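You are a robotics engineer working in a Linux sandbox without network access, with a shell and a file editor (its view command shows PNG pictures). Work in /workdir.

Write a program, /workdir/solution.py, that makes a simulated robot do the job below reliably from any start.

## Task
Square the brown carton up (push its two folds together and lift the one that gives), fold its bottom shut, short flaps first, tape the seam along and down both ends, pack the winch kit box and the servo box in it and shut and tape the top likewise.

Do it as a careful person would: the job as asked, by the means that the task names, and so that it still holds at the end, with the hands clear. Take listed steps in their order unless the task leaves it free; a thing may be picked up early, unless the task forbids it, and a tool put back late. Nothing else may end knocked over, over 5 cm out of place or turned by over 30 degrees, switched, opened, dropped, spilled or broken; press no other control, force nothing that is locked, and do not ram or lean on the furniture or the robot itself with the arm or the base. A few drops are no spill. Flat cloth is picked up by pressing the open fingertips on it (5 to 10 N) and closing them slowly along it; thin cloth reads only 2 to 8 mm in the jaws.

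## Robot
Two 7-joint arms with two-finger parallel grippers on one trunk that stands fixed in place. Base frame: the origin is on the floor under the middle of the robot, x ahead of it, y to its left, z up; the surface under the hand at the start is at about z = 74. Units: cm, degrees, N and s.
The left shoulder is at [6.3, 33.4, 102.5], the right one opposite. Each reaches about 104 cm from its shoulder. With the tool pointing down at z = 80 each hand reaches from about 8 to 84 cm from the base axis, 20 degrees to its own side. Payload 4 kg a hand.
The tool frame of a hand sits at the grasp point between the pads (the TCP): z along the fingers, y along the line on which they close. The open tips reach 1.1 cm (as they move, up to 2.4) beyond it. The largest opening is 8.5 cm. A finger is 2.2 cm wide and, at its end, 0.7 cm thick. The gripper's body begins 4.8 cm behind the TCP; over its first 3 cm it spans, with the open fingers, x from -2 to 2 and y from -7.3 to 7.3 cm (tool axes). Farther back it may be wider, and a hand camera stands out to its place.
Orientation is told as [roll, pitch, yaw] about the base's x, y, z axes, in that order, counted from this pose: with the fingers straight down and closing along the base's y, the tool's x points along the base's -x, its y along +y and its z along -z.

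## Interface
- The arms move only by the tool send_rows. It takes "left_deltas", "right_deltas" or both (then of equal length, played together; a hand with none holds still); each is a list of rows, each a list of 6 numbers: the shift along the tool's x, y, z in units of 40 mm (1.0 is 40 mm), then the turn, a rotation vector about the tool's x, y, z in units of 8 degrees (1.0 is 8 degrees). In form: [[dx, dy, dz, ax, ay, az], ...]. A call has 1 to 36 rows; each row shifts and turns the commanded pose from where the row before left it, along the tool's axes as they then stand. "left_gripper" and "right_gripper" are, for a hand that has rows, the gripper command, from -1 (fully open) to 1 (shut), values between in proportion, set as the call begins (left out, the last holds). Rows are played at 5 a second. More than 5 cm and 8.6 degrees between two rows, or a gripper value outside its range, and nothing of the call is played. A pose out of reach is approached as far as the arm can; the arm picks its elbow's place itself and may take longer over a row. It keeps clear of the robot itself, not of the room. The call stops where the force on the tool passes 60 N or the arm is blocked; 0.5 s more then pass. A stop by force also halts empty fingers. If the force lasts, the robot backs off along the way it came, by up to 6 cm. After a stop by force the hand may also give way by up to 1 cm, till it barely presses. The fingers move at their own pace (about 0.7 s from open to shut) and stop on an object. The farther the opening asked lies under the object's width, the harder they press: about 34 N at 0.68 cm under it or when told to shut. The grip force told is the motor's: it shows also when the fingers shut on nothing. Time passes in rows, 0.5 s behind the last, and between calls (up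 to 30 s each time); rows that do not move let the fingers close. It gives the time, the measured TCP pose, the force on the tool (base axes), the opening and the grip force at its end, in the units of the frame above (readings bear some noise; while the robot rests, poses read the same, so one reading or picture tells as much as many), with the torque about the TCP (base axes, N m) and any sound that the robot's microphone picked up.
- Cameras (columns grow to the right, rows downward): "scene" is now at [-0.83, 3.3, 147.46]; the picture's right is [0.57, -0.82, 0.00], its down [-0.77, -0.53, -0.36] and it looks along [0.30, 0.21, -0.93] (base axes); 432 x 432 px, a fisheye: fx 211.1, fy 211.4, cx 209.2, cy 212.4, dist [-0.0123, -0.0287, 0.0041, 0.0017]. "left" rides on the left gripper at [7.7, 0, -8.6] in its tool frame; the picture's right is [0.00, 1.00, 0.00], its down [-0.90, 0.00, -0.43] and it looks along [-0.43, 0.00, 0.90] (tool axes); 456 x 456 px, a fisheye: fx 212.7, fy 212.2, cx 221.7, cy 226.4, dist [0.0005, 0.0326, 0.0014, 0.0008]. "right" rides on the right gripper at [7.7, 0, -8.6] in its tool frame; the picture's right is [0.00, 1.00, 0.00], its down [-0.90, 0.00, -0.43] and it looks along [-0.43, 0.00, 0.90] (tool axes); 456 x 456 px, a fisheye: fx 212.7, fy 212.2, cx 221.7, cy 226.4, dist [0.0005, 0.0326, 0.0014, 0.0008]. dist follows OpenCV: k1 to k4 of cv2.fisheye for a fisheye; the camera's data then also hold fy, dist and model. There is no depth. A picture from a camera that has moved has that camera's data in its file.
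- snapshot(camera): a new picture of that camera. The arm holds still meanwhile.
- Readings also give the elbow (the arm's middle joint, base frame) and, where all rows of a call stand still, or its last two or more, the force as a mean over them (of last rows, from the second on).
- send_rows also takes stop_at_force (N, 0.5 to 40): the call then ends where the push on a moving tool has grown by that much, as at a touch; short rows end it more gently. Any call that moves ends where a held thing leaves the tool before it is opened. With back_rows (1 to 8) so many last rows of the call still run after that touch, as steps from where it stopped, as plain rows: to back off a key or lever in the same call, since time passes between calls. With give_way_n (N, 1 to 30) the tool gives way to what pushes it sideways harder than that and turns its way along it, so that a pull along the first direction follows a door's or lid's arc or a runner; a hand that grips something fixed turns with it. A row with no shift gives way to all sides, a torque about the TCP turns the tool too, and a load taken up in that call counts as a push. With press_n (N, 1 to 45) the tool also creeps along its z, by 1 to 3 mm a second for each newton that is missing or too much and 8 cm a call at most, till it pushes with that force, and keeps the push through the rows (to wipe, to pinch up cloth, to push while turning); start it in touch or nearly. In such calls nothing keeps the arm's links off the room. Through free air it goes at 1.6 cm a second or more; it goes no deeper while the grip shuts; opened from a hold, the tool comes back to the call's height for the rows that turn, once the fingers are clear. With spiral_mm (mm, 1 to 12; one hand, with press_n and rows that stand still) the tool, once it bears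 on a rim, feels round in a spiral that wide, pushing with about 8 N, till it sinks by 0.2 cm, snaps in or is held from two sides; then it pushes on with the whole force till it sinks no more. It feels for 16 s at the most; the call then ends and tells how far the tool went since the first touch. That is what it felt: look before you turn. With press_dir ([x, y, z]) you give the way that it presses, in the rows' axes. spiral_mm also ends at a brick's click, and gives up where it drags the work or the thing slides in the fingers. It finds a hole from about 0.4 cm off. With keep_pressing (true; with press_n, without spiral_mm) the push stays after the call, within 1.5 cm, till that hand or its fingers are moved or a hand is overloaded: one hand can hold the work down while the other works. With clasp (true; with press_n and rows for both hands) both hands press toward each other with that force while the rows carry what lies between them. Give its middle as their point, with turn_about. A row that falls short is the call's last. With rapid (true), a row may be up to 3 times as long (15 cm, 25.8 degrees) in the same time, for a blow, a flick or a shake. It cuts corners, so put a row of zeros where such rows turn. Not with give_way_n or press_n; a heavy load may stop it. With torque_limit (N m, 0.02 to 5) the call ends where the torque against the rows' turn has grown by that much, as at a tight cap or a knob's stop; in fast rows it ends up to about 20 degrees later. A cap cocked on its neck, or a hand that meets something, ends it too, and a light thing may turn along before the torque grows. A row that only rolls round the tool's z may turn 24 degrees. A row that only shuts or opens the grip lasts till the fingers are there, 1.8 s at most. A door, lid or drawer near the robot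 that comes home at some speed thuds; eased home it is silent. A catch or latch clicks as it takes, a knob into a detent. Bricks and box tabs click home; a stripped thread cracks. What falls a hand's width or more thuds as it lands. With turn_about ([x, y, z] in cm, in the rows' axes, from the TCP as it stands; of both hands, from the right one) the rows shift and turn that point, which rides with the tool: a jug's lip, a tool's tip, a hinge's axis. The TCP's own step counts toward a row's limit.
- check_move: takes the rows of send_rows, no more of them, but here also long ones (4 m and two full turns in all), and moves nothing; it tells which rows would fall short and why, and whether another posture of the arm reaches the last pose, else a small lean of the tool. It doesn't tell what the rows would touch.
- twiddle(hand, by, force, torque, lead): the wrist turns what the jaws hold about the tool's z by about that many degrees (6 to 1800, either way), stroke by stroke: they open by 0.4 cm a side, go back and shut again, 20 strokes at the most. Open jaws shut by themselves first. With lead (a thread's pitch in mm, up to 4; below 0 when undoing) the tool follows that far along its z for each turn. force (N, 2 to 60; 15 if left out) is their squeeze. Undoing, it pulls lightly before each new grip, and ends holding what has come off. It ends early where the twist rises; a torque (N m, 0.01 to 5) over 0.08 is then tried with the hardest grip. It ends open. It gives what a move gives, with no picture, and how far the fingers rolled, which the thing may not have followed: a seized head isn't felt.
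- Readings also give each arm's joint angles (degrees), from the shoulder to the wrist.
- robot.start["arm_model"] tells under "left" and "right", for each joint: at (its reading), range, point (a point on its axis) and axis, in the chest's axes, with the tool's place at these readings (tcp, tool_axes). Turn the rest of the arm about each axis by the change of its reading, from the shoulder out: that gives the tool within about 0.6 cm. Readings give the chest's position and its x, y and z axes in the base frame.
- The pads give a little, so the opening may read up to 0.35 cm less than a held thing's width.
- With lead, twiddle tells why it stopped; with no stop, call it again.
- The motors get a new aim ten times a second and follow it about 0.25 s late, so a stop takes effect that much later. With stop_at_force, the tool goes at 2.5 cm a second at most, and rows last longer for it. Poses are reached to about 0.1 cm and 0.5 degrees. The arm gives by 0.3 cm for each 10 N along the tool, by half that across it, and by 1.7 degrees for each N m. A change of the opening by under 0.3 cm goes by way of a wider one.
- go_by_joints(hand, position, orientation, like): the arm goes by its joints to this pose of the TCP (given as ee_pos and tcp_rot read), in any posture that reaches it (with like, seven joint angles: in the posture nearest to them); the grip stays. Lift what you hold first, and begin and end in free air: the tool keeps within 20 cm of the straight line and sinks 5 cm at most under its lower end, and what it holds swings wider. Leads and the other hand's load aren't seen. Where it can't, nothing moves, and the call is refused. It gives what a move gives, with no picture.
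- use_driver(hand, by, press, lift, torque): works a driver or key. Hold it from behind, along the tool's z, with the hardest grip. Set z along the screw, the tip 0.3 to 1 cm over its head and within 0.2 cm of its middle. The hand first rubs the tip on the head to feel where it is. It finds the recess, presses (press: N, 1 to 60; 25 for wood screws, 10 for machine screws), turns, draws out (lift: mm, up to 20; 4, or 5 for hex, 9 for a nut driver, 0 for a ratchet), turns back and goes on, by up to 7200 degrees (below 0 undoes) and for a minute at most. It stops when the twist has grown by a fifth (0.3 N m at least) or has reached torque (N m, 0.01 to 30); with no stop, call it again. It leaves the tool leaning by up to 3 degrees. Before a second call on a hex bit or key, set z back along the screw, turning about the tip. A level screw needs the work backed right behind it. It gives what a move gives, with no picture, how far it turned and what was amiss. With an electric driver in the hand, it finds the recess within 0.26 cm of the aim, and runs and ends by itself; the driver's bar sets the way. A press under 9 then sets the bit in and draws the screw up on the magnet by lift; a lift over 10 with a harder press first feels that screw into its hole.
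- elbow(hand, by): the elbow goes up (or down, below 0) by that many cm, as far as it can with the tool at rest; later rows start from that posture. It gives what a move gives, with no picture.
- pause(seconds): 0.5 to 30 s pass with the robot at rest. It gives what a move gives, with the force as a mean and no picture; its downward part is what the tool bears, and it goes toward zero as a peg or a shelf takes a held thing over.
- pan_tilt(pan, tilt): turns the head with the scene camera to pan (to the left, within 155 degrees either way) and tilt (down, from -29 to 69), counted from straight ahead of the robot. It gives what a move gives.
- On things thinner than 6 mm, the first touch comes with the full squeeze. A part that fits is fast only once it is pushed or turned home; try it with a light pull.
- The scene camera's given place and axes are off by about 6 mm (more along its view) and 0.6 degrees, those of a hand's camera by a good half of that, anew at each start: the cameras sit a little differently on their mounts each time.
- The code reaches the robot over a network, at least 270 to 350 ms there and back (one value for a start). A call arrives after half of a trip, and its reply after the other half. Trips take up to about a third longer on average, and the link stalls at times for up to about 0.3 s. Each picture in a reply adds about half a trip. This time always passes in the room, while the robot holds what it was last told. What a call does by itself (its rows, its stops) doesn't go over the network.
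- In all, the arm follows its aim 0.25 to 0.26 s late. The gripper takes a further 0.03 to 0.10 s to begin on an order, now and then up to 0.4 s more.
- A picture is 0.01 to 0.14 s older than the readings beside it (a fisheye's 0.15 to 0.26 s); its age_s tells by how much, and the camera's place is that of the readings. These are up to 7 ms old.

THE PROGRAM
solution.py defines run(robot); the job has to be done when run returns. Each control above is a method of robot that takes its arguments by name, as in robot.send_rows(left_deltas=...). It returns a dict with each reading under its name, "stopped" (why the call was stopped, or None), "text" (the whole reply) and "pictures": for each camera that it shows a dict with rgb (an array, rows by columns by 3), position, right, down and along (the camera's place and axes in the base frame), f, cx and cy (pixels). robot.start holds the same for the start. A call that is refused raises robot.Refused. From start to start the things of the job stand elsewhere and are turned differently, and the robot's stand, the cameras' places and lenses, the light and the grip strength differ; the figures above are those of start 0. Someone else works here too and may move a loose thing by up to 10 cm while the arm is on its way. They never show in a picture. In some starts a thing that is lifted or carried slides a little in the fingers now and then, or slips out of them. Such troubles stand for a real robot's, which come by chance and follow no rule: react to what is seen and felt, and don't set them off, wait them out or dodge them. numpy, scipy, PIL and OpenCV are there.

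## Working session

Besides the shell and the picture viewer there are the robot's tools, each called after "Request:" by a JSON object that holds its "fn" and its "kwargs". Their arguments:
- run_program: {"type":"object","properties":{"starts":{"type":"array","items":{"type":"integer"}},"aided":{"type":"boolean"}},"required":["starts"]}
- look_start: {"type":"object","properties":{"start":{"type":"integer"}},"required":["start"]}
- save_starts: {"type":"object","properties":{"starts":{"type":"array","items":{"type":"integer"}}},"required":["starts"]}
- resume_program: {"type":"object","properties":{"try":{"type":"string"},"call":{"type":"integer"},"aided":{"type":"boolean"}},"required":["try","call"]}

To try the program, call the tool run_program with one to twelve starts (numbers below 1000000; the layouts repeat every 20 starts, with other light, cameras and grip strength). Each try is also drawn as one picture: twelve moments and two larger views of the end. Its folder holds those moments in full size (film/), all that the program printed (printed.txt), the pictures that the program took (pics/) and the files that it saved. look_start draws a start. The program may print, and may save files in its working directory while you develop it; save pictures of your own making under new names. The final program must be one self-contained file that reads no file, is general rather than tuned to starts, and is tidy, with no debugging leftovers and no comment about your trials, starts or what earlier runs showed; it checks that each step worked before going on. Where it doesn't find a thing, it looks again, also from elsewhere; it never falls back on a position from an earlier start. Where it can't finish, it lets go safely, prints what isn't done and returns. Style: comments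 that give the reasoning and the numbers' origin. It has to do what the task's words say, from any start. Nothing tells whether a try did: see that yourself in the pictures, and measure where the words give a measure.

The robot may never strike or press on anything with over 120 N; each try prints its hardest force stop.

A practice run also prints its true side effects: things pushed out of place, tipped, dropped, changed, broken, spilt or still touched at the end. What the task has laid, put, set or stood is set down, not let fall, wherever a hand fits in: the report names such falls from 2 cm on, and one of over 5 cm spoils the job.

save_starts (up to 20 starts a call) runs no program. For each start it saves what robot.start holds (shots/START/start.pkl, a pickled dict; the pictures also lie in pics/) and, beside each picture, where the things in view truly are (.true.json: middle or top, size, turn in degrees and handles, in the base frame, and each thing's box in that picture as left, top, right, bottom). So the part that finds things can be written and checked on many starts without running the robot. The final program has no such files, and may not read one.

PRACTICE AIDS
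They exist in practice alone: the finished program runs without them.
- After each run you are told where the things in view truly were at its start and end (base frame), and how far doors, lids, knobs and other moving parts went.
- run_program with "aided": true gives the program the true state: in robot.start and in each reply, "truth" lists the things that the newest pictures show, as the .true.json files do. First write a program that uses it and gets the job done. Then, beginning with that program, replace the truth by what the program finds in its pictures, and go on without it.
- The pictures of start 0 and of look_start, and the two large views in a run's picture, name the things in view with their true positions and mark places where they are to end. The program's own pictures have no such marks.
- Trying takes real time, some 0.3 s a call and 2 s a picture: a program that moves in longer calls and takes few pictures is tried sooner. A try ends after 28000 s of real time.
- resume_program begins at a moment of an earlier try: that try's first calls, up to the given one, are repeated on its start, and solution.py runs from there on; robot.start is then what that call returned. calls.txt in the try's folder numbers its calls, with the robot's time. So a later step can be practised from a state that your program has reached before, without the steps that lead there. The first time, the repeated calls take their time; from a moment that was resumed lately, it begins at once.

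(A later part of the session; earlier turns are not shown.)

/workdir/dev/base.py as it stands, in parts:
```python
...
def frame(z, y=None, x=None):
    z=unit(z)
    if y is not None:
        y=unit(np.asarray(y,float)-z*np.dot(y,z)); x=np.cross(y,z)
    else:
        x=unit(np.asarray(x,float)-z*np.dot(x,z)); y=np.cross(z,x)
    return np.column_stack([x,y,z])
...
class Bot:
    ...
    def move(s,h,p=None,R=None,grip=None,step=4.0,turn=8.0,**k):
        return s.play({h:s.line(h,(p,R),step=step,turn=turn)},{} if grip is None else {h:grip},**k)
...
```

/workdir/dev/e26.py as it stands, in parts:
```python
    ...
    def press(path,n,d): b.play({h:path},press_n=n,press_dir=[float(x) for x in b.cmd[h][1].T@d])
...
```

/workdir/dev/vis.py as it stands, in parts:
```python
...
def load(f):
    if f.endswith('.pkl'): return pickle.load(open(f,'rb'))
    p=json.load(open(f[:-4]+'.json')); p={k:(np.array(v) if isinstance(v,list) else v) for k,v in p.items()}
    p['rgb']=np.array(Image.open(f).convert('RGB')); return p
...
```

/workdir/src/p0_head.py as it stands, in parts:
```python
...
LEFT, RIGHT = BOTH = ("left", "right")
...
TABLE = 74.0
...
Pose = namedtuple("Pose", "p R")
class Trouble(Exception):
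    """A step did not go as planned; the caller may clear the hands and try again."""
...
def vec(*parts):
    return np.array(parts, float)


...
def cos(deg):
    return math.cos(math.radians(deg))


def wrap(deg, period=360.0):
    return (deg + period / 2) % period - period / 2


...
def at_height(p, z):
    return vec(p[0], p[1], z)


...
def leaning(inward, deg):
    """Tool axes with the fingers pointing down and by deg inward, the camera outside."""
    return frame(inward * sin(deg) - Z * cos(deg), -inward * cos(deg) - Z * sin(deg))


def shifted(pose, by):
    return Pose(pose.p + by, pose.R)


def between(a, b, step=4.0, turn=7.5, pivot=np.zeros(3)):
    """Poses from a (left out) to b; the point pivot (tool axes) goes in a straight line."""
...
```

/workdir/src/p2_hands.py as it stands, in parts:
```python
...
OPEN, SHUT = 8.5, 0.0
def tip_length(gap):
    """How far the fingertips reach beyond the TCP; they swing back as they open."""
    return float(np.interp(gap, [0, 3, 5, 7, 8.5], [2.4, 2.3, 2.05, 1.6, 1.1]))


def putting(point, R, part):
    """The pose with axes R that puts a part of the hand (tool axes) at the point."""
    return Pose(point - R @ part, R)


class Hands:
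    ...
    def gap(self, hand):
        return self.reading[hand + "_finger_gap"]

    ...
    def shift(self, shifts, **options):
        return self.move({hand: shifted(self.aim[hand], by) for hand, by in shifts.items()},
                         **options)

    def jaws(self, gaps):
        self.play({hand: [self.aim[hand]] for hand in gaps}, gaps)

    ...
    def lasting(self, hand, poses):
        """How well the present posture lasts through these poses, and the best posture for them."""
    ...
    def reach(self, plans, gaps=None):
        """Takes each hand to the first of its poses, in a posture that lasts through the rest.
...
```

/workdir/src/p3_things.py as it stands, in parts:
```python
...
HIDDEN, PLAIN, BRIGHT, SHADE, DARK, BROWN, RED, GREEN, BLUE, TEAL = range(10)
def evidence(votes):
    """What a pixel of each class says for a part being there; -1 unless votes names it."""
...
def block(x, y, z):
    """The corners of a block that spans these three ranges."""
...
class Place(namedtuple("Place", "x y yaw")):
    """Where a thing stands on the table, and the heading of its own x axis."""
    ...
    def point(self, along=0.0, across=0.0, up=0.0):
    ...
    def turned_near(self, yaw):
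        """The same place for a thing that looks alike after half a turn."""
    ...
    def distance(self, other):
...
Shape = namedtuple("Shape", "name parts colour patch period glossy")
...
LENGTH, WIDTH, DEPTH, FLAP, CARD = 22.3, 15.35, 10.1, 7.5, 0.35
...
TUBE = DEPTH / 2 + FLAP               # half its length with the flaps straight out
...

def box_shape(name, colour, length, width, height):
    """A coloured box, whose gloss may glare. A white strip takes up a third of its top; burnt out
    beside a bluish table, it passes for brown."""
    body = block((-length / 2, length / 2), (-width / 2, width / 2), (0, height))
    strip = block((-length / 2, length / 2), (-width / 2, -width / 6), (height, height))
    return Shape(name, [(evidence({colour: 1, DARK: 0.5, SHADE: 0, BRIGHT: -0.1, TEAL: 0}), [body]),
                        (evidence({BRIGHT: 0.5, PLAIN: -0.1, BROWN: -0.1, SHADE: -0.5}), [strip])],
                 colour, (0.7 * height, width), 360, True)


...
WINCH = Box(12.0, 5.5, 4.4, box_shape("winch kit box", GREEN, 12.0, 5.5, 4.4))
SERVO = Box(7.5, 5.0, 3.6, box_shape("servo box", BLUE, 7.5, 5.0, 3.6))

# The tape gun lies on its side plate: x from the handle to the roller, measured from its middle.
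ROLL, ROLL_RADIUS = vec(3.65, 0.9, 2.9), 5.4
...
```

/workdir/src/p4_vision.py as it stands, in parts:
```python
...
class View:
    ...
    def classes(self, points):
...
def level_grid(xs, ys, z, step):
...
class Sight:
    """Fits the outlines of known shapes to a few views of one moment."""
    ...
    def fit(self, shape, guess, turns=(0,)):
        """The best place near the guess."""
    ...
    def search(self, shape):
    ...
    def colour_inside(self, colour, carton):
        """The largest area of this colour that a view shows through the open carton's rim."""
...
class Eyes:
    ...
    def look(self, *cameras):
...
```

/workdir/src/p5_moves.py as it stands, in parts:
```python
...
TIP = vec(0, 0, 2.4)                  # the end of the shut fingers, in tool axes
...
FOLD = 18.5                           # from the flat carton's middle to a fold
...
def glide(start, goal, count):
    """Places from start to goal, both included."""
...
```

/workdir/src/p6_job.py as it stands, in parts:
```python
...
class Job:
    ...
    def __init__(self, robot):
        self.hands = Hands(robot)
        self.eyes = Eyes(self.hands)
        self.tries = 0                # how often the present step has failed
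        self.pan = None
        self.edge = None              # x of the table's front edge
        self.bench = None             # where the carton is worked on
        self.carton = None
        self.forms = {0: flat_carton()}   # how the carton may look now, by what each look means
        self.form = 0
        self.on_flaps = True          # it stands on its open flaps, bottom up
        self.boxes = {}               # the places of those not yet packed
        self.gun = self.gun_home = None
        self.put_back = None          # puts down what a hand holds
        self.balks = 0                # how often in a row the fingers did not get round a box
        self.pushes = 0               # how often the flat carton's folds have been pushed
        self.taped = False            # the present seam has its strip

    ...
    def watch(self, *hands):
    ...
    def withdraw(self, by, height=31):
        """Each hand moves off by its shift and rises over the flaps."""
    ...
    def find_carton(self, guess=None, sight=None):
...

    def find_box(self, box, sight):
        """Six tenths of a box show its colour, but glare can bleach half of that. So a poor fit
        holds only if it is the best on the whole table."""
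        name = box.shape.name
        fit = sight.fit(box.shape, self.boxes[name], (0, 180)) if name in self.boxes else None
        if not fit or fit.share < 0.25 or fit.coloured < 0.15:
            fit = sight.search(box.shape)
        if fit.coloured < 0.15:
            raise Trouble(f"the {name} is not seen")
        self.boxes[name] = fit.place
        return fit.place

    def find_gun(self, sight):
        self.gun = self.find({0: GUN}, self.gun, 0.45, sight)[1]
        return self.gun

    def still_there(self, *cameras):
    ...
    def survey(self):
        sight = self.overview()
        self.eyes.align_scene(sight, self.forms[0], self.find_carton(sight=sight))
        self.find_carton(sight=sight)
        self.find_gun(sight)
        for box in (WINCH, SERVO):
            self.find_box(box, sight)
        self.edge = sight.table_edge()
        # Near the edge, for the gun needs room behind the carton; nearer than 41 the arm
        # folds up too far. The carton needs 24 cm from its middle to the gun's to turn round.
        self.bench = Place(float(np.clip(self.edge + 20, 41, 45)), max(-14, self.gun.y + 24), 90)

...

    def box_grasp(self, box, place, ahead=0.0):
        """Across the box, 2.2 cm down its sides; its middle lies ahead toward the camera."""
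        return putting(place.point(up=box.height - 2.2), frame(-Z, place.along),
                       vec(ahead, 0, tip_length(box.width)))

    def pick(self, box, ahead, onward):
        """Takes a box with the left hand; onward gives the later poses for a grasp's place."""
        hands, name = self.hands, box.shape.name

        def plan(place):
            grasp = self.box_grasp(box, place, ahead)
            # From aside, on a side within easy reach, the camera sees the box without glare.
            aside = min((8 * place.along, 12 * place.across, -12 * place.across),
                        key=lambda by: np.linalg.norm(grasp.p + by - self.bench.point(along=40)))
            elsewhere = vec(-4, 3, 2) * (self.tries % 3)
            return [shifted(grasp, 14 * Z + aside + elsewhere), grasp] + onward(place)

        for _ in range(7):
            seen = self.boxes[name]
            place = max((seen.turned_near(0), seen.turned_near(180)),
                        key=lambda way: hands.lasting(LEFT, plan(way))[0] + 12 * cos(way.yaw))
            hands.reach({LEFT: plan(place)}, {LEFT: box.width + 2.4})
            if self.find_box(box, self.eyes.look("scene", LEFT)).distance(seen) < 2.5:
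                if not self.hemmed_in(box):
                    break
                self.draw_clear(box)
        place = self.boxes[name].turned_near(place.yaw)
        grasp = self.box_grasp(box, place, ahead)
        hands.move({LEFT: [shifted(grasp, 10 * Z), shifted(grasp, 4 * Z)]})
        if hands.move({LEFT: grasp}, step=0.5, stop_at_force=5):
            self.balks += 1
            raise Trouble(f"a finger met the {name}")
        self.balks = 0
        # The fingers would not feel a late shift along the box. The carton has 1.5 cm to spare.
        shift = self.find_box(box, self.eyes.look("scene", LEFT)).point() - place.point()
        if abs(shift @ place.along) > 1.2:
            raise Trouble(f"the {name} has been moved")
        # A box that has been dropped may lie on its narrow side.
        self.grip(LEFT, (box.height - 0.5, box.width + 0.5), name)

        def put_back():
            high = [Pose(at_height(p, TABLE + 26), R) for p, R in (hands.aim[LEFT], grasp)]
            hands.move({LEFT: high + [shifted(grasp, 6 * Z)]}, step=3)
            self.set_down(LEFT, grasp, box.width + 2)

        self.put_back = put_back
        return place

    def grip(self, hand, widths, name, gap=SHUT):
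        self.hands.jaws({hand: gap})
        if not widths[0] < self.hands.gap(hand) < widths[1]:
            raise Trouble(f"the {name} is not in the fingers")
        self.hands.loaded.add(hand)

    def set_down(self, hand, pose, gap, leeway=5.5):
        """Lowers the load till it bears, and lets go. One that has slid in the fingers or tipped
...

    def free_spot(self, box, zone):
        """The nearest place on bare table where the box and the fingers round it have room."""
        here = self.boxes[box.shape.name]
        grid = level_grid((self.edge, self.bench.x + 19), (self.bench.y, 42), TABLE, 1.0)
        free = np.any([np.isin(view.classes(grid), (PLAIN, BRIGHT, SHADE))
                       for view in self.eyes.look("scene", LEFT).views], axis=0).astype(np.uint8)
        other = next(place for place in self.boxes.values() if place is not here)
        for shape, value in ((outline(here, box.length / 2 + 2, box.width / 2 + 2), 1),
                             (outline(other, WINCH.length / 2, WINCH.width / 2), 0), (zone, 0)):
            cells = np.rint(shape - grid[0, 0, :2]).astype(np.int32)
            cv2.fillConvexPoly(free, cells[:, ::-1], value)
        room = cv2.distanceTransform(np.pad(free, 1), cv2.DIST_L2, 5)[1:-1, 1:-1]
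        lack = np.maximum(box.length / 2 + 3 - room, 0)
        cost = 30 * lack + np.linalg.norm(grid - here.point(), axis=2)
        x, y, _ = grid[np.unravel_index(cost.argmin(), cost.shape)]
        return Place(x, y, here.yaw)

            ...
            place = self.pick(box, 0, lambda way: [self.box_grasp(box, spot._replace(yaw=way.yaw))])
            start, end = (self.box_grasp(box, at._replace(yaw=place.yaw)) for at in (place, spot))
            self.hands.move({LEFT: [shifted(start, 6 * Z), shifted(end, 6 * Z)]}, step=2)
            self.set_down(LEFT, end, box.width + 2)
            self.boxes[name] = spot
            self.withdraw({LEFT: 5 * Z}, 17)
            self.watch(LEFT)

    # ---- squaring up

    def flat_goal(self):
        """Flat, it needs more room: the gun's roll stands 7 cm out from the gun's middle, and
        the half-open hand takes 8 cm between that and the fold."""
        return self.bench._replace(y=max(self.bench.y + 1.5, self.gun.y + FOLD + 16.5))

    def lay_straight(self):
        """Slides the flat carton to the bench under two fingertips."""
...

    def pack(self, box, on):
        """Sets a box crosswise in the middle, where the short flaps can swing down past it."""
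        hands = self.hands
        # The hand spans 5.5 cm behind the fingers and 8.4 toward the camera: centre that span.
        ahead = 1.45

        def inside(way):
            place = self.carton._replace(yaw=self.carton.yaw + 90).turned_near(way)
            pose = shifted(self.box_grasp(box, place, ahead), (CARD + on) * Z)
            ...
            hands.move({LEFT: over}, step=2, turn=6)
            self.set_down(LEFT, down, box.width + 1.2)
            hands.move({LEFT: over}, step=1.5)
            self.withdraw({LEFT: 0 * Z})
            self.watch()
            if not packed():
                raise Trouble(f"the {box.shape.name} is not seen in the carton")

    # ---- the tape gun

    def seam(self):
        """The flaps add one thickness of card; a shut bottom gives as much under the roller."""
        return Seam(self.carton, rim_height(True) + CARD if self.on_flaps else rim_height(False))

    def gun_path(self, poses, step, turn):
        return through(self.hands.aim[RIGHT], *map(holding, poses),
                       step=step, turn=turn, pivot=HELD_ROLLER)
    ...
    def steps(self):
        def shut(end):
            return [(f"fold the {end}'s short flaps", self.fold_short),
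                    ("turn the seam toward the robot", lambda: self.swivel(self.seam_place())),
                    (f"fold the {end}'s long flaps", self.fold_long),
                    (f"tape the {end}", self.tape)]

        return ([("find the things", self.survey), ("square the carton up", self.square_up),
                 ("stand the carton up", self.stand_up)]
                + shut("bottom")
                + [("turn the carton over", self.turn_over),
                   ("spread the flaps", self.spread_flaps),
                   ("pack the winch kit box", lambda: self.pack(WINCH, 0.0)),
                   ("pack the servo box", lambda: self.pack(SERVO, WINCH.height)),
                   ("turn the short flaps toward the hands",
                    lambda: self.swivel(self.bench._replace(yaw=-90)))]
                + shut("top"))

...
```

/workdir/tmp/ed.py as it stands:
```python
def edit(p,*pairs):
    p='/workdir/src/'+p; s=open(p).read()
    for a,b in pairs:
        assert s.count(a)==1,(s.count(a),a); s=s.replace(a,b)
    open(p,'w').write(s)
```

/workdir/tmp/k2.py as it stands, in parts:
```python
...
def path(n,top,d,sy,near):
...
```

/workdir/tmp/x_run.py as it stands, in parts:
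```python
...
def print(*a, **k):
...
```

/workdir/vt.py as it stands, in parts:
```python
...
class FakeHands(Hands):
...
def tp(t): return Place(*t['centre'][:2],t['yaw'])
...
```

View /workdir/tmp/a.png

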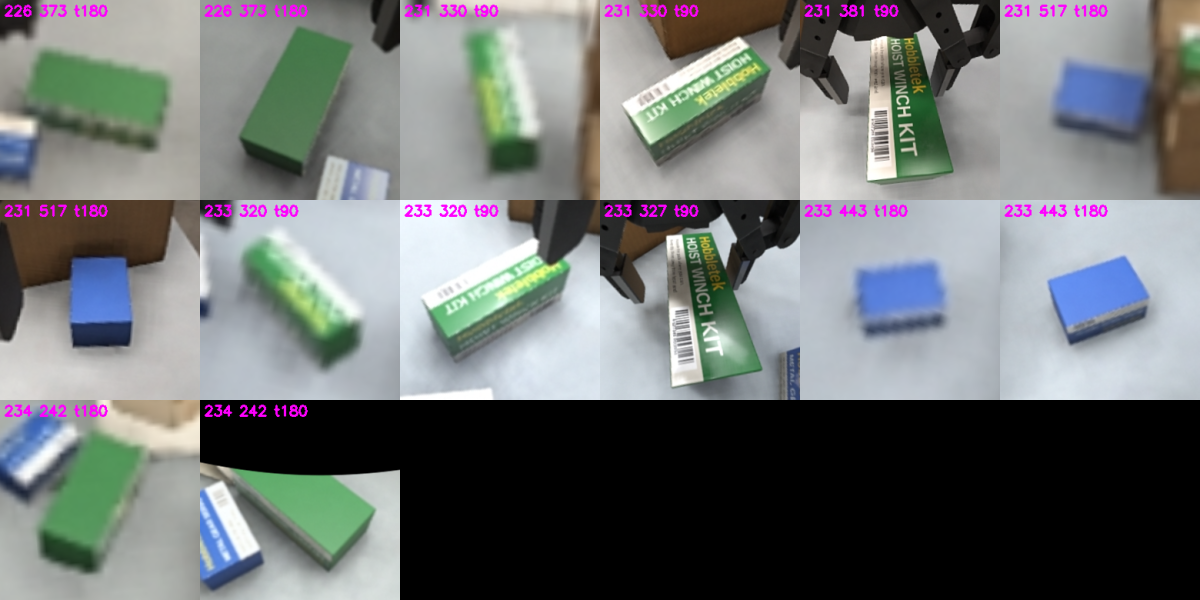

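```bash
cd /workdir && cat > tmp/e.py <<'EOF'
import sys,re; sys.path.insert(0,'/workdir/tmp')
from ed import edit
def swap(p,a,b,new):
    p='/workdir/src/'+p; s=open(p).read(); i=s.index(a); j=s.index(b,i); open(p,'w').write(s[:i]+new+s[j:])
swap('p3_things.py','def box_shape','# The tape gun lies','''def box_shape(name, colour, size, labelled):
    """A coloured box, whose gloss may glare. A white strip takes up a third of a labelled top;
    burnt out beside a bluish table, it passes for brown."""
    length, width, height = size
    body = block((-length / 2, length / 2), (-width / 2, width / 2), (0, height))
    strip = block((-length / 2, length / 2), (-width / 2, -width / 6), (height, height))
    parts = [(evidence({colour: 1, DARK: 0.5, SHADE: 0, BRIGHT: -0.1, TEAL: 0}), [body])]
    if labelled:
        parts.append((evidence({BRIGHT: 0.5, PLAIN: -0.1, BROWN: -0.1, SHADE: -0.5}), [strip]))
    return Shape(name, parts, colour, (0.7 * height, width), 360 if labelled else 180, True)


class Box:
    """A box to be packed. Its length, width and height are those of how it was last seen to lie:
    face up or, after a fall, face down, on a long side or on an end."""

    def __init__(self, name, colour, length, width, height):
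        self.name, self.colour, self.place = name, colour, None
        self.length, self.width, self.height = flat = length, width, height
        self.face = length * width
        self.grips = (height - 0.5, width + 0.5)
        self.looks = [(size, box_shape(name, colour, size, labelled)) for size, labelled in (
            (flat, True), (flat, False),
            ((length, height, width), True), ((width, height, length), False))]

    def outline(self, margin=0.0):
        return outline(self.place, self.length / 2 + margin, self.width / 2 + margin)

    def grasp(self, place, ahead=0.0):
        """Across the box, 2.2 cm down its sides; its middle lies ahead toward the camera."""
        return putting(place.point(up=self.height - 2.2), frame(-Z, place.along),
                       vec(ahead, 0, tip_length(self.width)))


''')
edit('p6_job.py',
("""        self.boxes = {}               # the places of those not yet packed
""","""        self.boxes = (Box("winch kit box", GREEN, 12.0, 5.5, 4.4),
                      Box("servo box", BLUE, 7.5, 5.0, 3.6))
"""),
("""        for box in (WINCH, SERVO):
            self.find_box(box, sight)
""","""        for box in self.boxes:
            self.find_box(box, sight)
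"""),
("""        return ([("find the things",""","""        winch, servo = self.boxes
        return ([("find the things","""),
("self.pack(WINCH, 0.0)","self.pack(winch, 0.0)"),("self.pack(SERVO, WINCH.height)","self.pack(servo, winch.height)"))
swap('p6_job.py','    def find_box','    def find_gun','''    def find_box(self, box, sight):
        """Six tenths of a box show its colour, but glare can bleach half of that. So a poor fit
        holds only if it is the best on the whole table."""
        for near in [box.place, None] if box.place else [None]:
            fits = [sight.fit(shape, near, range(0, shape.period, 180)) if near
                    else sight.search(shape) for _, shape in box.looks]
            best = int(np.argmax([fit.evidence for fit in fits]))
            if fits[best].share >= 0.25 and fits[best].coloured >= 0.15:
                break
        self.fits = fits  #DEV
        if fits[best].coloured < 0.15:
            raise Trouble(f"the {box.name} is not seen")
        box.place, (box.length, box.width, box.height) = fits[best].place, box.looks[best][0]
        return box.place

''')
swap('p6_job.py','    def box_grasp','    def grip(','''    def pick(self, box, ahead, onward):
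        """Takes a box with the left hand; onward gives the later poses for a grasp's place."""
        hands = self.hands

        def plan(place):
            grasp = box.grasp(place, ahead)
            # From aside, on a side within easy reach, the camera sees the box without glare.
            aside = min((8 * place.along, 12 * place.across, -12 * place.across),
                        key=lambda by: np.linalg.norm(grasp.p + by - self.bench.point(along=40)))
            elsewhere = vec(-4, 3, 2) * (self.tries % 3)
            return [shifted(grasp, 14 * Z + aside + elsewhere), grasp] + onward(place)

        for _ in range(7):
            seen = box.place
            place = max((seen.turned_near(0), seen.turned_near(180)),
                        key=lambda way: hands.lasting(LEFT, plan(way))[0] + 12 * cos(way.yaw))
            hands.reach({LEFT: plan(place)}, {LEFT: box.width + 2.4})
            if self.find_box(box, self.eyes.look("scene", LEFT)).distance(seen) < 2.5:
                if not self.awkward(box):
                    break
                self.draw_clear(box)
        place = box.place.turned_near(place.yaw)
        grasp = box.grasp(place, ahead)
        hands.move({LEFT: [shifted(grasp, 10 * Z), shifted(grasp, 4 * Z)]},
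                   {LEFT: box.grips[1] + 1.9})
        if hands.move({LEFT: grasp}, step=0.5, stop_at_force=5):
            self.balks += 1
            raise Trouble(f"a finger met the {box.name}")
        self.balks = 0
        # The fingers would not feel a late shift along the box. The carton has 1.5 cm to spare.
        now = self.eyes.look("scene", LEFT).fit(box.shape, box.place)
        if abs((now.place.point() - place.point()) @ place.along) > 1.2:
            raise Trouble(f"the {box.name} has been moved")
        self.grip(LEFT, box.grips, box.name)

        def put_back():
            high = [Pose(at_height(p, TABLE + 26), R) for p, R in (hands.aim[LEFT], grasp)]
            hands.move({LEFT: high + [shifted(grasp, 6 * Z)]}, step=3)
            self.set_down(LEFT, grasp, hands.gap(LEFT) + 2)

        self.put_back = put_back
        return place

''')
swap('p6_job.py','    def free_spot','    # ---- squaring up','''    def free_spot(self, box, zone, away=0.0):
        """A place on bare table, as nearly that far away as can be, where the box and the fingers
        round it have room."""
        grid = level_grid((self.edge, self.bench.x + 19), (self.bench.y, 42), TABLE, 1.0)
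        free = np.any([np.isin(view.classes(grid), (PLAIN, BRIGHT, SHADE))
                       for view in self.eyes.look("scene", LEFT).views], axis=0).astype(np.uint8)
        other, = set(self.boxes) - {box}
        for shape, value in ((box.outline(2), 1), (other.outline(1), 0), (zone, 0)):
            cells = np.rint(shape - grid[0, 0, :2]).astype(np.int32)
            cv2.fillConvexPoly(free, cells[:, ::-1], value)
        room = cv2.distanceTransform(np.pad(free, 1), cv2.DIST_L2, 5)[1:-1, 1:-1]
        lack = np.maximum(box.length / 2 + 3 - room, 0)
        cost = 30 * lack + abs(np.linalg.norm(grid - box.place.point(), axis=2) - away)
        x, y, _ = grid[np.unravel_index(cost.argmin(), cost.shape)]
        return Place(x, y, box.place.yaw)

    def awkward(self, box):
        """Whether the box stands on end or leaves the hand no room; upright, the hand needs
        10.5 cm from the box's middle to the standing carton's wall."""
        off = abs((box.place.point() - self.carton.point()) @ self.carton.across) - WIDTH / 2
        return box.height > box.length or self.balks > 1 or not self.on_flaps and off < 10.5

    def draw_clear(self, box):
        """Slides a box to a free spot under the shut fingertips, which tips one on end over.
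        Leaning by 28 degrees, the hand clears the carton even with the box against its wall."""
        hands = self.hands
        spot = self.free_spot(box, outline(self.carton, LENGTH, WIDTH / 2 + 5.5), 7)
        start, end = (putting(place.point(up=box.height), leaning(-Y, 28), TIP + 1.1 * X)
                      for place in (box.place, spot))
        back = -start.R[:, 2]
        self.withdraw({LEFT: 0 * Z}, 24)
        hands.reach({LEFT: [shifted(start, 22 * back), start, end]}, {LEFT: SHUT})
        hands.move({LEFT: shifted(start, 11 * back)})
        if hands.move({LEFT: shifted(start, -2 * back)}, step=0.4, stop_at_force=3):
            here = hands.aim[LEFT]
            hands.press(LEFT, [here] * 4 + between(here, shifted(here, end.p - start.p), 0.6),
                        -Z, 8)
            box.place = spot
        self.balks = 0
        self.withdraw({LEFT: 8 * back}, 20)

    def make_room(self):
        """Sets the boxes aside where they lie in the way of the flat carton or the left finger."""
        goal = self.flat_goal()
        shapes = [outline(place, FOLD + 1, TUBE + 1) for place in glide(self.carton, goal, 5)[1:]]
        zone = cv2.convexHull(np.vstack(shapes + [outline(goal, FOLD + 5, 4)]))[:, 0]
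        for box in self.boxes:
            if not cv2.intersectConvexConvex(zone, box.outline())[0]:
                continue
            spot = self.free_spot(box, zone)
            place = self.pick(box, 0, lambda way: [box.grasp(spot._replace(yaw=way.yaw))])
            start, end = (box.grasp(at._replace(yaw=place.yaw)) for at in (place, spot))
            self.hands.move({LEFT: [shifted(start, 6 * Z), shifted(end, 6 * Z)]}, step=2)
            self.set_down(LEFT, end, self.hands.gap(LEFT) + 2)
            box.place = spot
            self.withdraw({LEFT: 5 * Z}, 17)
            self.watch(LEFT)

''')
swap('p6_job.py','    def pack(','    # ---- the tape gun','''    def reseat(self, box, down):
        """Feels for a box that has slipped into the carton, and sets it down in its place."""
        hands = self.hands
        # Open by 8.5 cm, the fingers find it from 1.5 cm off.
        for off in (0, 2.5, -2.5):
            grasp = shifted(down, off * self.carton.along)
            if not hands.move({LEFT: [shifted(grasp, 6 * Z), grasp]}, step=0.5, stop_at_force=5):
                hands.jaws({LEFT: SHUT})
                if hands.gap(LEFT) > box.grips[0]:
                    return self.set_down(LEFT, down, min(hands.gap(LEFT) + 1.3, OPEN))
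                hands.jaws({LEFT: OPEN})
            hands.shift({LEFT: 6 * Z}, step=1.5)

    def pack(self, box, on):
        """Sets a box crosswise in the middle, where the short flaps can swing down past it."""
        hands = self.hands
        # The hand spans 5.5 cm behind the fingers and 8.4 toward the camera: centre that span.
        ahead = 1.45

        def inside(way):
            place = self.carton._replace(yaw=self.carton.yaw + 90).turned_near(way)
            pose = shifted(box.grasp(place, ahead), (CARD + on) * Z)
            return [Pose(at_height(pose.p, TABLE + 26), pose.R), pose]

        def carry(place):
            """Up and beside the carton. The camera then turns to the side that it is nearer to."""
            grasp = box.grasp(place, ahead)
            return ([shifted(grasp, 7 * Z), Pose(self.bench.point(along=27, up=26), grasp.R)]
                    + inside(math.copysign(90, wrap(place.yaw))))

        def packed():
            """Whether a patch of the box's colour, an eighth of its face, shows in the carton."""
            sight = self.eyes.look()
            self.find_carton(sight=sight)
            return sight.colour_inside(box.colour, self.carton) > box.face / 8

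        if self.tries and packed():
            over, down = inside(90)
            hands.reach({LEFT: [shifted(over, 6 * Z), down]}, {LEFT: OPEN})
            self.reseat(box, down)
        else:
            place = self.pick(box, ahead, carry)
            hands.move({LEFT: carry(place)[:2]}, step=2)
            self.find_carton(sight=self.eyes.look("scene", RIGHT))
            over, down = carry(place)[2:]
            hands.move({LEFT: over}, step=2, turn=6)
            self.set_down(LEFT, down, hands.gap(LEFT) + 1.3)
        hands.move({LEFT: over}, step=1.5)
        self.withdraw({LEFT: 0 * Z})
        self.watch()
        if not packed():
            raise Trouble(f"the {box.name} is not seen in the carton")

''')
edit('p6_job.py',("""        box.place, (box.length, box.width, box.height) = fits[best].place, box.looks[best][0]
""","""        (box.length, box.width, box.height), box.shape = box.looks[best]
        box.place = fits[best].place
"""))
edit('p3_things.py',("""((width, height, length), False))]
""","""((width, height, length), False))]
        self.shape = self.looks[0][1]
"""))
EOF
python3 tmp/e.py; grep -n "WINCH\|SERVO\|box_grasp" src/p*.py; grep -h "send.* L\[.* g[45]\.[0-9]* " runs/085_start233/log.txt | grep -o " g[45]\.[0-9]* " | sort | uniq -c | sort -rn | head; nproc
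cat > tmp/t3.py <<'EOF'
import sys,json,os; sys.path.insert(0,'/workdir'); os.environ['OMP_NUM_THREADS']=os.environ['OPENBLAS_NUM_THREADS']='1'
exec(open('look.py').read().split("ds=sorted")[0])
import collections; sys.modules['sol'].Box=collections.namedtuple('Box','length width height shape')
from multiprocessing import Pool
cv2.setNumThreads(1)
jobs=[]
for d in sorted(glob.glob('runs/085_*')+glob.glob('runs/082_*')+glob.glob('runs/07[0-3]_*')):
    if not os.path.exists(d+'/state09.pkl'): continue
    error,tables=pickle.load(open(d+'/state09.pkl','rb'))['eyes']
    fs=sorted(glob.glob(d+'/v*_s09_*.pkl')+glob.glob(d+'/v*_s10_*.pkl'))
    for i,(a,b) in enumerate(zip(fs,fs[1:])):
        na,nb=(int(os.path.basename(x)[1:4]) for x in (a,b))
        if a.endswith('scene.pkl') and b.endswith('left.pkl') and nb==na+1 and not (i+2<len(fs) and fs[i+2].endswith('right.pkl')): jobs.append((d,na,a,b,error,tables))
def one(j):
    d,na,a,b,error,tables=j
    vs,T=load([a,b],tables); rd=pickle.load(open(b,'rb'))['reading']
    if rd['left_ee_pos'][2]<85: return
    vs[0].position+=error['scene']; vs[1].position+=FakeHands(rd).pose(LEFT).R@error[LEFT]
    box=Box("winch kit box", GREEN, 12.0, 5.5, 4.4) if '_s09_' in a else Box("servo box", BLUE, 7.5, 5.0, 3.6)
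    if box.name not in T: return
    t=T[box.name]; p=tp(t)
    if np.linalg.norm((vec(*rd['left_ee_pos'])-p.point())[:2])>22: return
    s=Sight(vs); g=Place(p.x+.7,p.y-.6,p.yaw+4); t0=time.process_time()
    fits=[s.fit(sh,g,range(0,sh.period,180)) for _,sh in box.looks]
    return d[5:8]+'_'+d[14:],na,box.name[:3],t['tilt'],[(f.evidence*1e3,f.share,(f.place.point()-p.point())@p.along,(f.place.point()-p.point())@p.across,wrap(f.place.yaw-p.yaw,180)) for f in fits],time.process_time()-t0
R=[r for r in Pool(os.cpu_count()).map(one,jobs) if r]
pickle.dump(R,open('tmp/R.pkl','wb'))
for r in sorted(R,key=lambda r:r[3]):
    e=np.array([f[0] for f in r[4]]); b=e.argmax()
    if r[3]>10 or b or np.sort(e)[-2]>.85*e[0]: print(*r[:4],np.round(e,1),b,'err',np.round(r[4][b][1:],1),'up',np.round(r[4][0][2:],1))
print(len(R),np.mean([r[5] for r in R]))
EOF
time python3 tmp/t3.py
```

```text
      9  g5.0 
      8  g5.02 
      6  g4.9 
      6  g4.44 
      5  g4.87 
      4  g5.07 
      4  g5.06 
      3  g5.53 
      3  g5.51 
      3  g5.49 
2
070_40 197 win 0 [14.9 10.6 13.4  0.8] 0 err [ 0.5  0.  -0.1  0.1] up [ 0.  -0.1  0.1]
070_40 220 ser 0 [6.7 4.9 5.8 4.8] 0 err [ 0.5 -0.  -0.1  0.5] up [-0.  -0.1  0.5]
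070_40 239 ser 0 [1.  1.  0.8 0.9] 0 err [ 0.4  0.2  0.3 -2.2] up [ 0.2  0.3 -2.2]
070_40 242 ser 0 [13.7 12.8 13.4 10.4] 0 err [ 0.6  0.  -0.1 -0.5] up [ 0.  -0.1 -0.5]
070_47 223 win 0 [18.2 13.  16.8 -1.5] 0 err [ 0.5 -0.2 -0.3 -0.7] up [-0.2 -0.3 -0.7]
070_47 245 ser 0 [10.9  8.8 11.2  4.6] 2 err [ 0.6 -0.2  0.1  1.7] up [-0.  -0.4  1. ]
070_50 198 win 0 [16.6 12.6 14.7 -0.9] 0 err [ 0.5  0.3 -0.1  1.6] up [ 0.3 -0.1  1.6]
070_50 220 ser 0 [12.5 10.4 12.1  8.1] 0 err [ 0.6 -0.1 -0.1 -1.7] up [-0.1 -0.1 -1.7]
070_58 217 win 0 [19.7 17.3 17.9  3.6] 0 err [0.5 0.  0.1 0.3] up [0.  0.1 0.3]
070_58 239 ser 0 [12.9 11.2 11.8 10.1] 0 err [ 0.6  0.1 -0.1 -0.1] up [ 0.1 -0.1 -0.1]
071_41 202 win 0 [19.2 13.7 17.2 10.7] 0 err [ 0.5 -0.1 -0.  -0.2] up [-0.1 -0.  -0.2]
071_41 225 ser 0 [10.2  8.4 10.7  3.7] 2 err [ 0.6 -0.3  0.5  3. ] up [-0.1 -0.1  0.9]
071_42 200 win 0 [17.7 12.8 18.2  7.4] 2 err [ 0.4 -0.2  0.5  1.4] up [-0.1  0.2  2.3]
071_42 222 ser 0 [13.6 12.2 14.2  9.1] 2 err [ 0.6  0.1  0.5 -0.5] up [ 0.  -0.   2.1]
071_43 219 win 0 [23.8 21.  20.9 12. ] 0 err [ 0.6  0.1 -0.   0.7] up [ 0.1 -0.   0.7]
071_43 243 ser 0 [14.4 12.8 13.2  7.3] 0 err [ 0.5 -0.3 -0.   0.3] up [-0.3 -0.   0.3]
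071_45 276 win 0 [21.8 19.1 19.9 13.1] 0 err [0.6 0.1 0.  1.2] up [0.1 0.  1.2]
072_48 222 ser 0 [11.4  9.8  9.5  8.9] 0 err [ 0.5 -0.   0.1 -0.4] up [-0.   0.1 -0.4]
072_49 310 win 0 [17.  13.1 15.3  0.3] 0 err [ 0.5  0.  -0.3 -0.4] up [ 0.  -0.3 -0.4]
072_51 219 win 0 [19.6 13.3 18.   2.2] 0 err [ 0.5  0.1 -0.   1.4] up [ 0.1 -0.   1.4]
072_51 243 ser 0 [18.5 15.9 19.2  8.6] 2 err [ 0.7  0.5  0.4 -0.9] up [ 0.2 -0.2  0.6]
072_53 217 win 0 [14.6 10.1 12.5 -0.2] 0 err [ 0.4  0.2 -0.1  0.4] up [ 0.2 -0.1  0.4]
072_53 239 ser 0 [13.1 10.7 12.3  5.7] 0 err [ 0.5  0.1 -0.2 -0.2] up [ 0.1 -0.2 -0.2]
072_56 272 win 0 [19.2 15.5 18.1  7. ] 0 err [ 0.6  0.1 -0.4 -0.8] up [ 0.1 -0.4 -0.8]
072_56 295 ser 0 [11.5 10.6 11.   6.2] 0 err [ 0.5 -0.1  0.  -0.4] up [-0.1  0.  -0.4]
072_57 218 ser 0 [14.7 12.7 13.8  6.8] 0 err [0.6 0.1 0.  0. ] up [0.1 0.  0. ]
072_59 219 win 0 [16.  13.4 16.3  2.5] 2 err [ 0.5 -0.2  0.  -0.2] up [-0.  -0.3 -0.2]
072_65 212 win 0 [22.1 17.5 19.5 15.2] 0 err [ 0.6  0.1 -0.   1.7] up [ 0.1 -0.   1.7]
072_65 234 ser 0 [12.5 10.5 12.   7.8] 0 err [ 0.6 -0.2 -0.1 -0.4] up [-0.2 -0.1 -0.4]
073_46 359 win 0 [16.9 11.4 15.7  4.5] 0 err [ 0.4 -0.2 -0.1 -0.2] up [-0.2 -0.1 -0.2]
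073_46 378 win 0 [15.4 10.7 14.8  7.6] 0 err [ 0.4 -0.3 -0.1 -0.6] up [-0.3 -0.1 -0.6]
073_54 219 win 0 [21.1 16.7 19.7 -0. ] 0 err [ 0.6 -0.2  0.   0.2] up [-0.2  0.   0.2]
073_54 242 ser 0 [13.1 11.1 11.7  9.9] 0 err [ 0.6 -0.  -0.3 -0.3] up [-0.  -0.3 -0.3]
073_69 216 win 0 [23.9 20.3 20.5 10.9] 0 err [ 0.6  0.2 -0.   0.6] up [ 0.2 -0.   0.6]
073_69 239 ser 0 [13.9 11.9 11.5  9.5] 0 err [ 0.6 -0.3 -0.3  1.1] up [-0.3 -0.3  1.1]
073_70 198 win 0 [11.5  7.2 11.1  7.9] 0 err [ 0.3 -0.2  0.2  3.2] up [-0.2  0.2  3.2]
073_70 220 ser 0 [11.2  9.3 10.9  7.3] 0 err [ 0.6 -0.2 -0.4 -1.3] up [-0.2 -0.4 -1.3]
082_1002 221 ser 0 [6.8 5.4 6.  3. ] 0 err [0.3 0.1 0.3 6.3] up [0.1 0.3 6.3]
082_209 271 win 0 [16.  12.1 14.4  0.4] 0 err [0.5 0.1 0.2 0.2] up [0.1 0.2 0.2]
082_209 294 ser 0 [12.8 10.8 10.9  7.9] 0 err [ 0.5  0.1 -0.2  0.3] up [ 0.1 -0.2  0.3]
082_210 195 win 0 [16.7 13.2 15.1  0.8] 0 err [0.5 0.2 0.2 1. ] up [0.2 0.2 1. ]
082_210 217 ser 0 [11.2  9.8 10.8  7.9] 0 err [ 0.6 -0.2 -0.3 -1.5] up [-0.2 -0.3 -1.5]
082_211 219 win 0 [ 7.1  1.5  6.1 -3.3] 0 err [0.2 0.2 0.  1.5] up [0.2 0.  1.5]
082_211 238 win 0 [23.  20.9 22.1 12.9] 0 err [ 0.6  0.1 -0.2  0.8] up [ 0.1 -0.2  0.8]
082_211 241 win 0 [18.6 14.9 18.1  4.5] 0 err [ 0.5  0.1 -0.1  1.2] up [ 0.1 -0.1  1.2]
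082_211 263 win 0 [13.4 11.  13.1  6.9] 0 err [ 0.4  0.1 -0.1  3. ] up [ 0.1 -0.1  3. ]
082_211 266 win 0 [14.1 11.  13.7  5.9] 0 err [ 0.4  0.1 -0.1  4. ] up [ 0.1 -0.1  4. ]
082_211 290 ser 0 [14.  11.9 14.6  5.6] 2 err [ 0.6  0.4  0.2 -0.5] up [ 0.1 -0.3  0.7]
082_212 191 win 0 [23.5 20.  20.5 10.2] 0 err [0.6 0.2 0.2 1.8] up [0.2 0.2 1.8]
082_212 210 win 0 [19.6 16.2 17.1 13.7] 0 err [ 0.6 -0.   0.3  2.4] up [-0.   0.3  2.4]
082_212 213 win 0 [12.7  8.5 11.5 10.6] 0 err [ 0.4 -0.1  0.2  1.7] up [-0.1  0.2  1.7]
082_212 236 ser 0 [14.3 11.8 14.4  6.1] 2 err [ 0.7 -0.1  0.2  1.7] up [ 0.1 -0.4 -0.3]
082_213 229 win 0 [12.8 19.  10.2  7. ] 1 err [0.4 0.3 3.7 1.2] up [ 0.3 -0.1 -0.5]
082_213 251 ser 0 [14.6 12.8 14.6  7.8] 0 err [ 0.6  0.3 -0.2 -0.5] up [ 0.3 -0.2 -0.5]
082_214 219 win 0 [24.6 20.8 24.1  4.1] 0 err [ 0.6 -0.  -0.2 -0.5] up [-0.  -0.2 -0.5]
082_214 223 win 0 [20.1 16.5 19.9  0.1] 0 err [ 0.5 -0.1 -0.2  0. ] up [-0.1 -0.2  0. ]
082_214 246 ser 0 [13.  11.7 13.1  7.5] 2 err [ 0.5  0.2  0.5 -1. ] up [ 0.1  0.1 -0. ]
085_226 234 win 0 [15.9 11.1 15.3 -1.8] 0 err [0.4 0.1 0.1 0.2] up [0.1 0.1 0.2]
085_226 265 win 0 [25.4 20.8 22.4  5.6] 0 err [ 0.5  0.1  0.1 -0.4] up [ 0.1  0.1 -0.4]
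085_226 328 win 0 [27.4 22.8 24.1 -0.5] 0 err [ 0.5  0.1 -0.1 -0.6] up [ 0.1 -0.1 -0.6]
085_226 331 win 0 [24.1 19.2 22.2  2.7] 0 err [ 0.6  0.  -0.  -0.7] up [ 0.  -0.  -0.7]
085_226 333 win 0 [24.2 19.3 22.3  2.8] 0 err [ 0.6  0.  -0.  -0.8] up [ 0.  -0.  -0.8]
085_226 345 win 0 [24.9 19.8 22.8  2.5] 0 err [ 0.5 -0.1 -0.1 -0. ] up [-0.1 -0.1 -0. ]
085_231 219 win 0 [18.9 12.9 17.1  2.8] 0 err [ 0.5  0.2 -0.1  0.6] up [ 0.2 -0.1  0.6]
085_231 250 win 0 [27.7 22.7 26.4 11.7] 0 err [ 0.7  0.  -0.2  0.1] up [ 0.  -0.2  0.1]
085_231 279 win 0 [22.5 20.6 21.6 13.6] 0 err [ 0.7  0.  -0.  -0.5] up [ 0.  -0.  -0.5]
085_231 283 win 0 [27.8 24.5 27.8  4.6] 0 err [ 0.7 -0.4 -0.3 -0.8] up [-0.4 -0.3 -0.8]
085_231 285 win 0 [28.  24.2 27.9  4.4] 0 err [ 0.7 -0.3 -0.3 -0.6] up [-0.3 -0.3 -0.6]
085_231 297 win 0 [21.6 18.7 20.7 10.6] 0 err [ 0.6  0.  -0.2  1.1] up [ 0.  -0.2  1.1]
085_231 400 ser 0 [16.  13.5 16.2  6.9] 2 err [ 0.7  0.4  0.2 -0.9] up [ 0.2 -0.3 -0.4]
085_231 430 ser 0 [17.6 15.1 17.3 10. ] 0 err [ 0.7 -0.  -0.3 -0. ] up [-0.  -0.3 -0. ]
085_231 432 ser 0 [17.7 15.1 17.4 10.1] 0 err [ 0.7  0.  -0.3  0.5] up [ 0.  -0.3  0.5]
085_231 442 ser 0 [12.   9.9 10.5  7. ] 0 err [ 0.6  0.2 -0.2  0.5] up [ 0.2 -0.2  0.5]
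085_231 471 ser 0 [15.2 13.4 13.9 10.4] 0 err [ 0.7  0.  -0.2 -0.9] up [ 0.  -0.2 -0.9]
085_231 474 ser 0 [13.2 11.5 12.7  8.7] 0 err [ 0.7  0.1 -0.2 -2.3] up [ 0.1 -0.2 -2.3]
085_231 476 ser 0 [13.1 11.6 12.7  8.8] 0 err [ 0.7  0.1 -0.1 -2.4] up [ 0.1 -0.1 -2.4]
085_231 488 ser 0 [14.  12.5 13.1  9.8] 0 err [ 0.7  0.1 -0.2 -0. ] up [ 0.1 -0.2 -0. ]
085_233 214 win 0 [16.5 12.  14.3 -1.7] 0 err [ 0.4  0.3 -0.3 -0. ] up [ 0.3 -0.3 -0. ]
085_233 241 win 0 [24.1 19.2 22.9  9.5] 0 err [ 0.6 -0.1 -0.3  0.2] up [-0.1 -0.3  0.2]
085_233 245 win 0 [28.6 23.6 27.7  4.7] 0 err [ 0.6  0.  -0.4 -0.9] up [ 0.  -0.4 -0.9]
085_233 277 win 0 [21.1 16.9 21.5  8.7] 2 err [ 0.6  0.1 -0.1 -0.7] up [-0.1 -0.3  0.9]
085_233 279 win 0 [21.6 17.6 22.   9.3] 2 err [ 0.6  0.1 -0.1 -0.4] up [-0.1 -0.3  0.9]
085_233 291 win 0 [22.  17.7 22.3 10.7] 2 err [ 0.6  0.4 -0.1 -0.3] up [ 0.1 -0.4  1.5]
085_233 346 ser 0 [12.1  9.7 11.2  5.6] 0 err [ 0.5  0.2 -0.4  0.1] up [ 0.2 -0.4  0.1]
085_233 377 ser 0 [17.6 15.2 17.7 10.5] 2 err [ 0.7  0.1  0.2 -0.1] up [-0.1 -0.5 -0.8]
085_233 379 ser 0 [17.7 15.2 17.6 10.5] 0 err [ 0.6 -0.1 -0.5 -0.9] up [-0.1 -0.5 -0.9]
085_233 391 ser 0 [8.3 5.8 7.  3.6] 0 err [ 0.4  0.1 -0.2 -0.2] up [ 0.1 -0.2 -0.2]
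085_234 215 win 0 [19.9 14.7 17.7 -1.3] 0 err [ 0.5 -0.1 -0.2  0.5] up [-0.1 -0.2  0.5]
085_231 330 win 90 [20.  16.  21.4  1.8] 2 err [0.6 0.  0.2 1.3] up [0.1 0.5 0.9]
085_231 332 win 90 [19.9 15.9 21.3  1.8] 2 err [ 0.6 -0.1  0.1  0.4] up [-0.   0.5  1.5]
085_231 343 win 90 [26.5 22.7 27.4 -3.2] 2 err [ 0.6 -0.1  0.3  0.4] up [0.1 1.1 1. ]
085_231 347 win 90 [17.7 13.7 19.   0.9] 2 err [ 0.5 -0.1  0.2  1.1] up [0.  0.6 1.7]
085_231 349 win 90 [17.6 13.7 18.9  1.2] 2 err [ 0.6 -0.1  0.2  0.8] up [0.1 0.6 1.2]
085_231 360 win 90 [26.3 22.7 27.  -3.1] 2 err [ 0.6 -0.1  0.2  0.1] up [0.1 1.  1. ]
085_231 364 win 90 [17.5 13.8 18.8  1.2] 2 err [ 0.5 -0.   0.2  0.7] up [0.  0.5 1.3]
085_231 366 win 90 [17.4 13.6 18.8  2.3] 2 err [ 0.5 -0.   0.1  1.1] up [0.  0.5 1.4]
085_231 377 win 90 [21.1 16.5 22.5  1.6] 2 err [ 0.6 -0.2  0.2  0.3] up [-0.1  0.6  0.1]
085_233 320 win 90 [26.  20.6 27.3  5.1] 2 err [ 0.5 -0.   0.4  0.1] up [-0.1  0.9  0.2]
085_233 323 win 90 [18.4 13.3 19.5 -0.8] 2 err [ 0.5 -0.2  0.4 -0.1] up [-0.   0.8  0.3]
085_226 373 win 180 [20.5 28.3 19.9 11.7] 1 err [ 0.8  0.2 -0.   0.9] up [ 0.1 -1.8 -1.4]
085_226 377 win 180 [23.2 24.4 23.4  7.2] 1 err [ 0.6 -0.1  0.4  0.3] up [-0.1 -1.8  0.6]
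085_231 517 ser 180 [11.9 21.3 11.1 16.3] 1 err [ 0.9  0.1  0.  -0.1] up [0.  1.3 8.4]
085_231 521 ser 180 [5.9 6.1 5.5 5.8] 1 err [  0.4  -0.7  -0.6 -31.5] up [-2.   1.4 13.1]
085_231 524 ser 180 [14.6 22.4 16.7 17.8] 1 err [ 0.8  0.1  0.2 -0.7] up [ 0.3 -1.1 14.2]
085_231 528 ser 180 [12.8 21.4 12.9 14.9] 1 err [ 0.9 -0.1 -0.1 -0.2] up [ 0.1  1.3 -8.2]
085_231 531 ser 180 [12.2 22.8 13.2 16.4] 1 err [ 0.9 -0.1 -0.   1.5] up [ 0.4 -0.9 20.4]
085_231 533 ser 180 [12.3 22.9 13.7 16.5] 1 err [ 0.9 -0.1 -0.   1.6] up [ 0.5 -0.9 21.3]
085_231 562 ser 180 [12.4 15.1 12.9 10. ] 1 err [0.8 0.2 0.1 0.5] up [0.1 1.9 1.6]
085_231 579 ser 180 [14.2 19.7 13.5 16.2] 1 err [ 0.9 -0.1  0.   1.4] up [ 0.1  1.2 -7.4]
085_231 581 ser 180 [14.2 19.6 13.5 16.3] 1 err [ 0.9 -0.1  0.   1.2] up [ 0.2  1.2 -6.1]
085_233 443 ser 180 [16.9 21.8 16.4 17.6] 1 err [ 0.8  0.2 -0.  -0.3] up [ 0.  -1.9 -1.9]
085_233 446 ser 180 [12.5 12.6  8.7 11.7] 1 err [ 0.8  0.1  0.  -0.5] up [ 0.1 -1.7 -1.7]
085_233 491 ser 180 [3.2 4.3 3.1 3.4] 1 err [0.9 0.  0.6 0.3] up [ 0.3  2.3 -4.1]
085_233 506 ser 180 [17.1 22.2 16.5 18. ] 1 err [0.8 0.1 0.  0.3] up [ 0.  -1.8 -2. ]
085_233 509 ser 180 [12.6 12.3  8.6 11.7] 0 err [ 0.6  0.  -1.6 -2.2] up [ 0.  -1.6 -2.2]
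085_233 511 ser 180 [12.7 12.5  8.7 11.9] 0 err [ 0.6  0.1 -1.7 -2.6] up [ 0.1 -1.7 -2.6]
085_234 245 win 180 [19.6 26.7 19.3  6.7] 1 err [ 0.8 -0.2 -0.4 -1.5] up [-0.3  1.7 -0. ]
085_234 276 win 180 [18.  25.8 17.5  4.3] 1 err [ 0.8 -0.3 -0.2 -0.5] up [-0.1  1.8 -1.2]
085_234 278 win 180 [18.  25.2 17.5  4.7] 1 err [ 0.8 -0.2 -0.2  0.2] up [-0.2  1.8 -0.5]
085_234 304 win 180 [13.9 19.1 13.1  3.5] 1 err [ 0.7 -0.2 -0.3  1.2] up [-0.2  1.7  1.4]
085_234 319 win 180 [14.1 21.2 15.2  2.7] 1 err [ 0.8 -0.2 -0.   0.9] up [-0.3  1.8  1.1]
085_234 321 win 180 [14.1 21.  15.2  2.7] 1 err [ 0.7 -0.2  0.   0.9] up [-0.2  1.8  1.1]
085_234 346 win 180 [18.5 25.8 18.1  4.1] 1 err [ 0.8 -0.2 -0.1  1.2] up [-0.1  1.7 -0.6]
134 0.21314469805970152
real	0m19.372s
user	0m32.693s
sys	0m2.382s
```

```bash
cd /workdir && sed -i 's/(f.evidence\*1e3,f.share,/(f.evidence*1e3,f.share,f.coloured,/; /^for r in sorted(R/,$d' tmp/t3.py && cat >> tmp/t3.py <<'EOF'
for t in (0,90,180):
    print(t,'plain coloured',np.round(sorted(r[4][1][2] for r in R if r[3]==t),2)[-24:]); print('   plain share',np.round(sorted(r[4][1][1] for r in R if r[3]==t),2)[-24:])
    print('   plain-up coloured',np.round(sorted(r[4][1][2]-r[4][0][2] for r in R if r[3]==t),2)[-24:])
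    print('   plain-up share',np.round(sorted(r[4][1][1]-r[4][0][1] for r in R if r[3]==t),2)[-24:])
print([np.round(r[4][:2],2) for r in R if r[0]=='082_213' and r[1]==229])
EOF
python3 tmp/t3.py
```

```text
0 plain coloured [0.63 0.63 0.64 0.64 0.64 0.64 0.65 0.65 0.65 0.65 0.65 0.65 0.65 0.65 0.65 0.65 0.66 0.66 0.66 0.67 0.67 0.68 0.69 0.7 ]
   plain share [0.51 0.52 0.52 0.52 0.54 0.54 0.55 0.55 0.55 0.55 0.55 0.55 0.55 0.55 0.56 0.56 0.56 0.57 0.58 0.59 0.6  0.6  0.63 0.67]
   plain-up coloured [0.01 0.01 0.01 0.01 0.01 0.01 0.01 0.01 0.02 0.02 0.02 0.02 0.02 0.02 0.02 0.02 0.02 0.02 0.02 0.02 0.02 0.02 0.03 0.07]
   plain-up share [-0.08 -0.08 -0.08 -0.08 -0.08 -0.08 -0.08 -0.08 -0.08 -0.08 -0.08 -0.07 -0.07 -0.07 -0.06 -0.06 -0.06 -0.06 -0.05 -0.05 -0.04 -0.04  0.    0.04]
90 plain coloured [0.42 0.42 0.43 0.45 0.46 0.47 0.47 0.49 0.5  0.51 0.53]
   plain share [0.32 0.39 0.39 0.39 0.39 0.4  0.41 0.42 0.42 0.5  0.5 ]
   plain-up coloured [-0.01 -0.01 -0.01 -0.01 -0.   -0.   -0.   -0.   -0.   -0.    0.  ]
   plain-up share [-0.13 -0.12 -0.12 -0.11 -0.11 -0.11 -0.11 -0.11 -0.11 -0.09 -0.09]
180 plain coloured [0.6  0.74 0.78 0.78 0.8  0.8  0.8  0.8  0.8  0.84 0.85 0.85 0.86 0.86 0.88 0.89 0.89 0.94 0.94 0.95 0.96 0.96 0.96 0.98]
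   plain share [0.4  0.64 0.73 0.75 0.76 0.76 0.76 0.77 0.78 0.8  0.8  0.8  0.81 0.82 0.82 0.82 0.84 0.89 0.89 0.9  0.92 0.92 0.93 0.94]
   plain-up coloured [0.02 0.04 0.05 0.06 0.06 0.07 0.07 0.07 0.07 0.08 0.08 0.08 0.09 0.09 0.11 0.11 0.13 0.13 0.16 0.17 0.18 0.18 0.19 0.2 ]
   plain-up share [-0.02  0.12  0.14  0.18  0.18  0.19  0.2   0.2   0.21  0.21  0.21  0.22  0.23  0.23  0.23  0.24  0.26  0.26  0.28  0.28  0.36  0.41  0.44  0.45]
[array([[12.83,  0.4 ,  0.55,  0.32, -0.07, -0.53],
       [19.03,  0.36,  0.5 ,  0.28,  3.69,  1.21]])]
```

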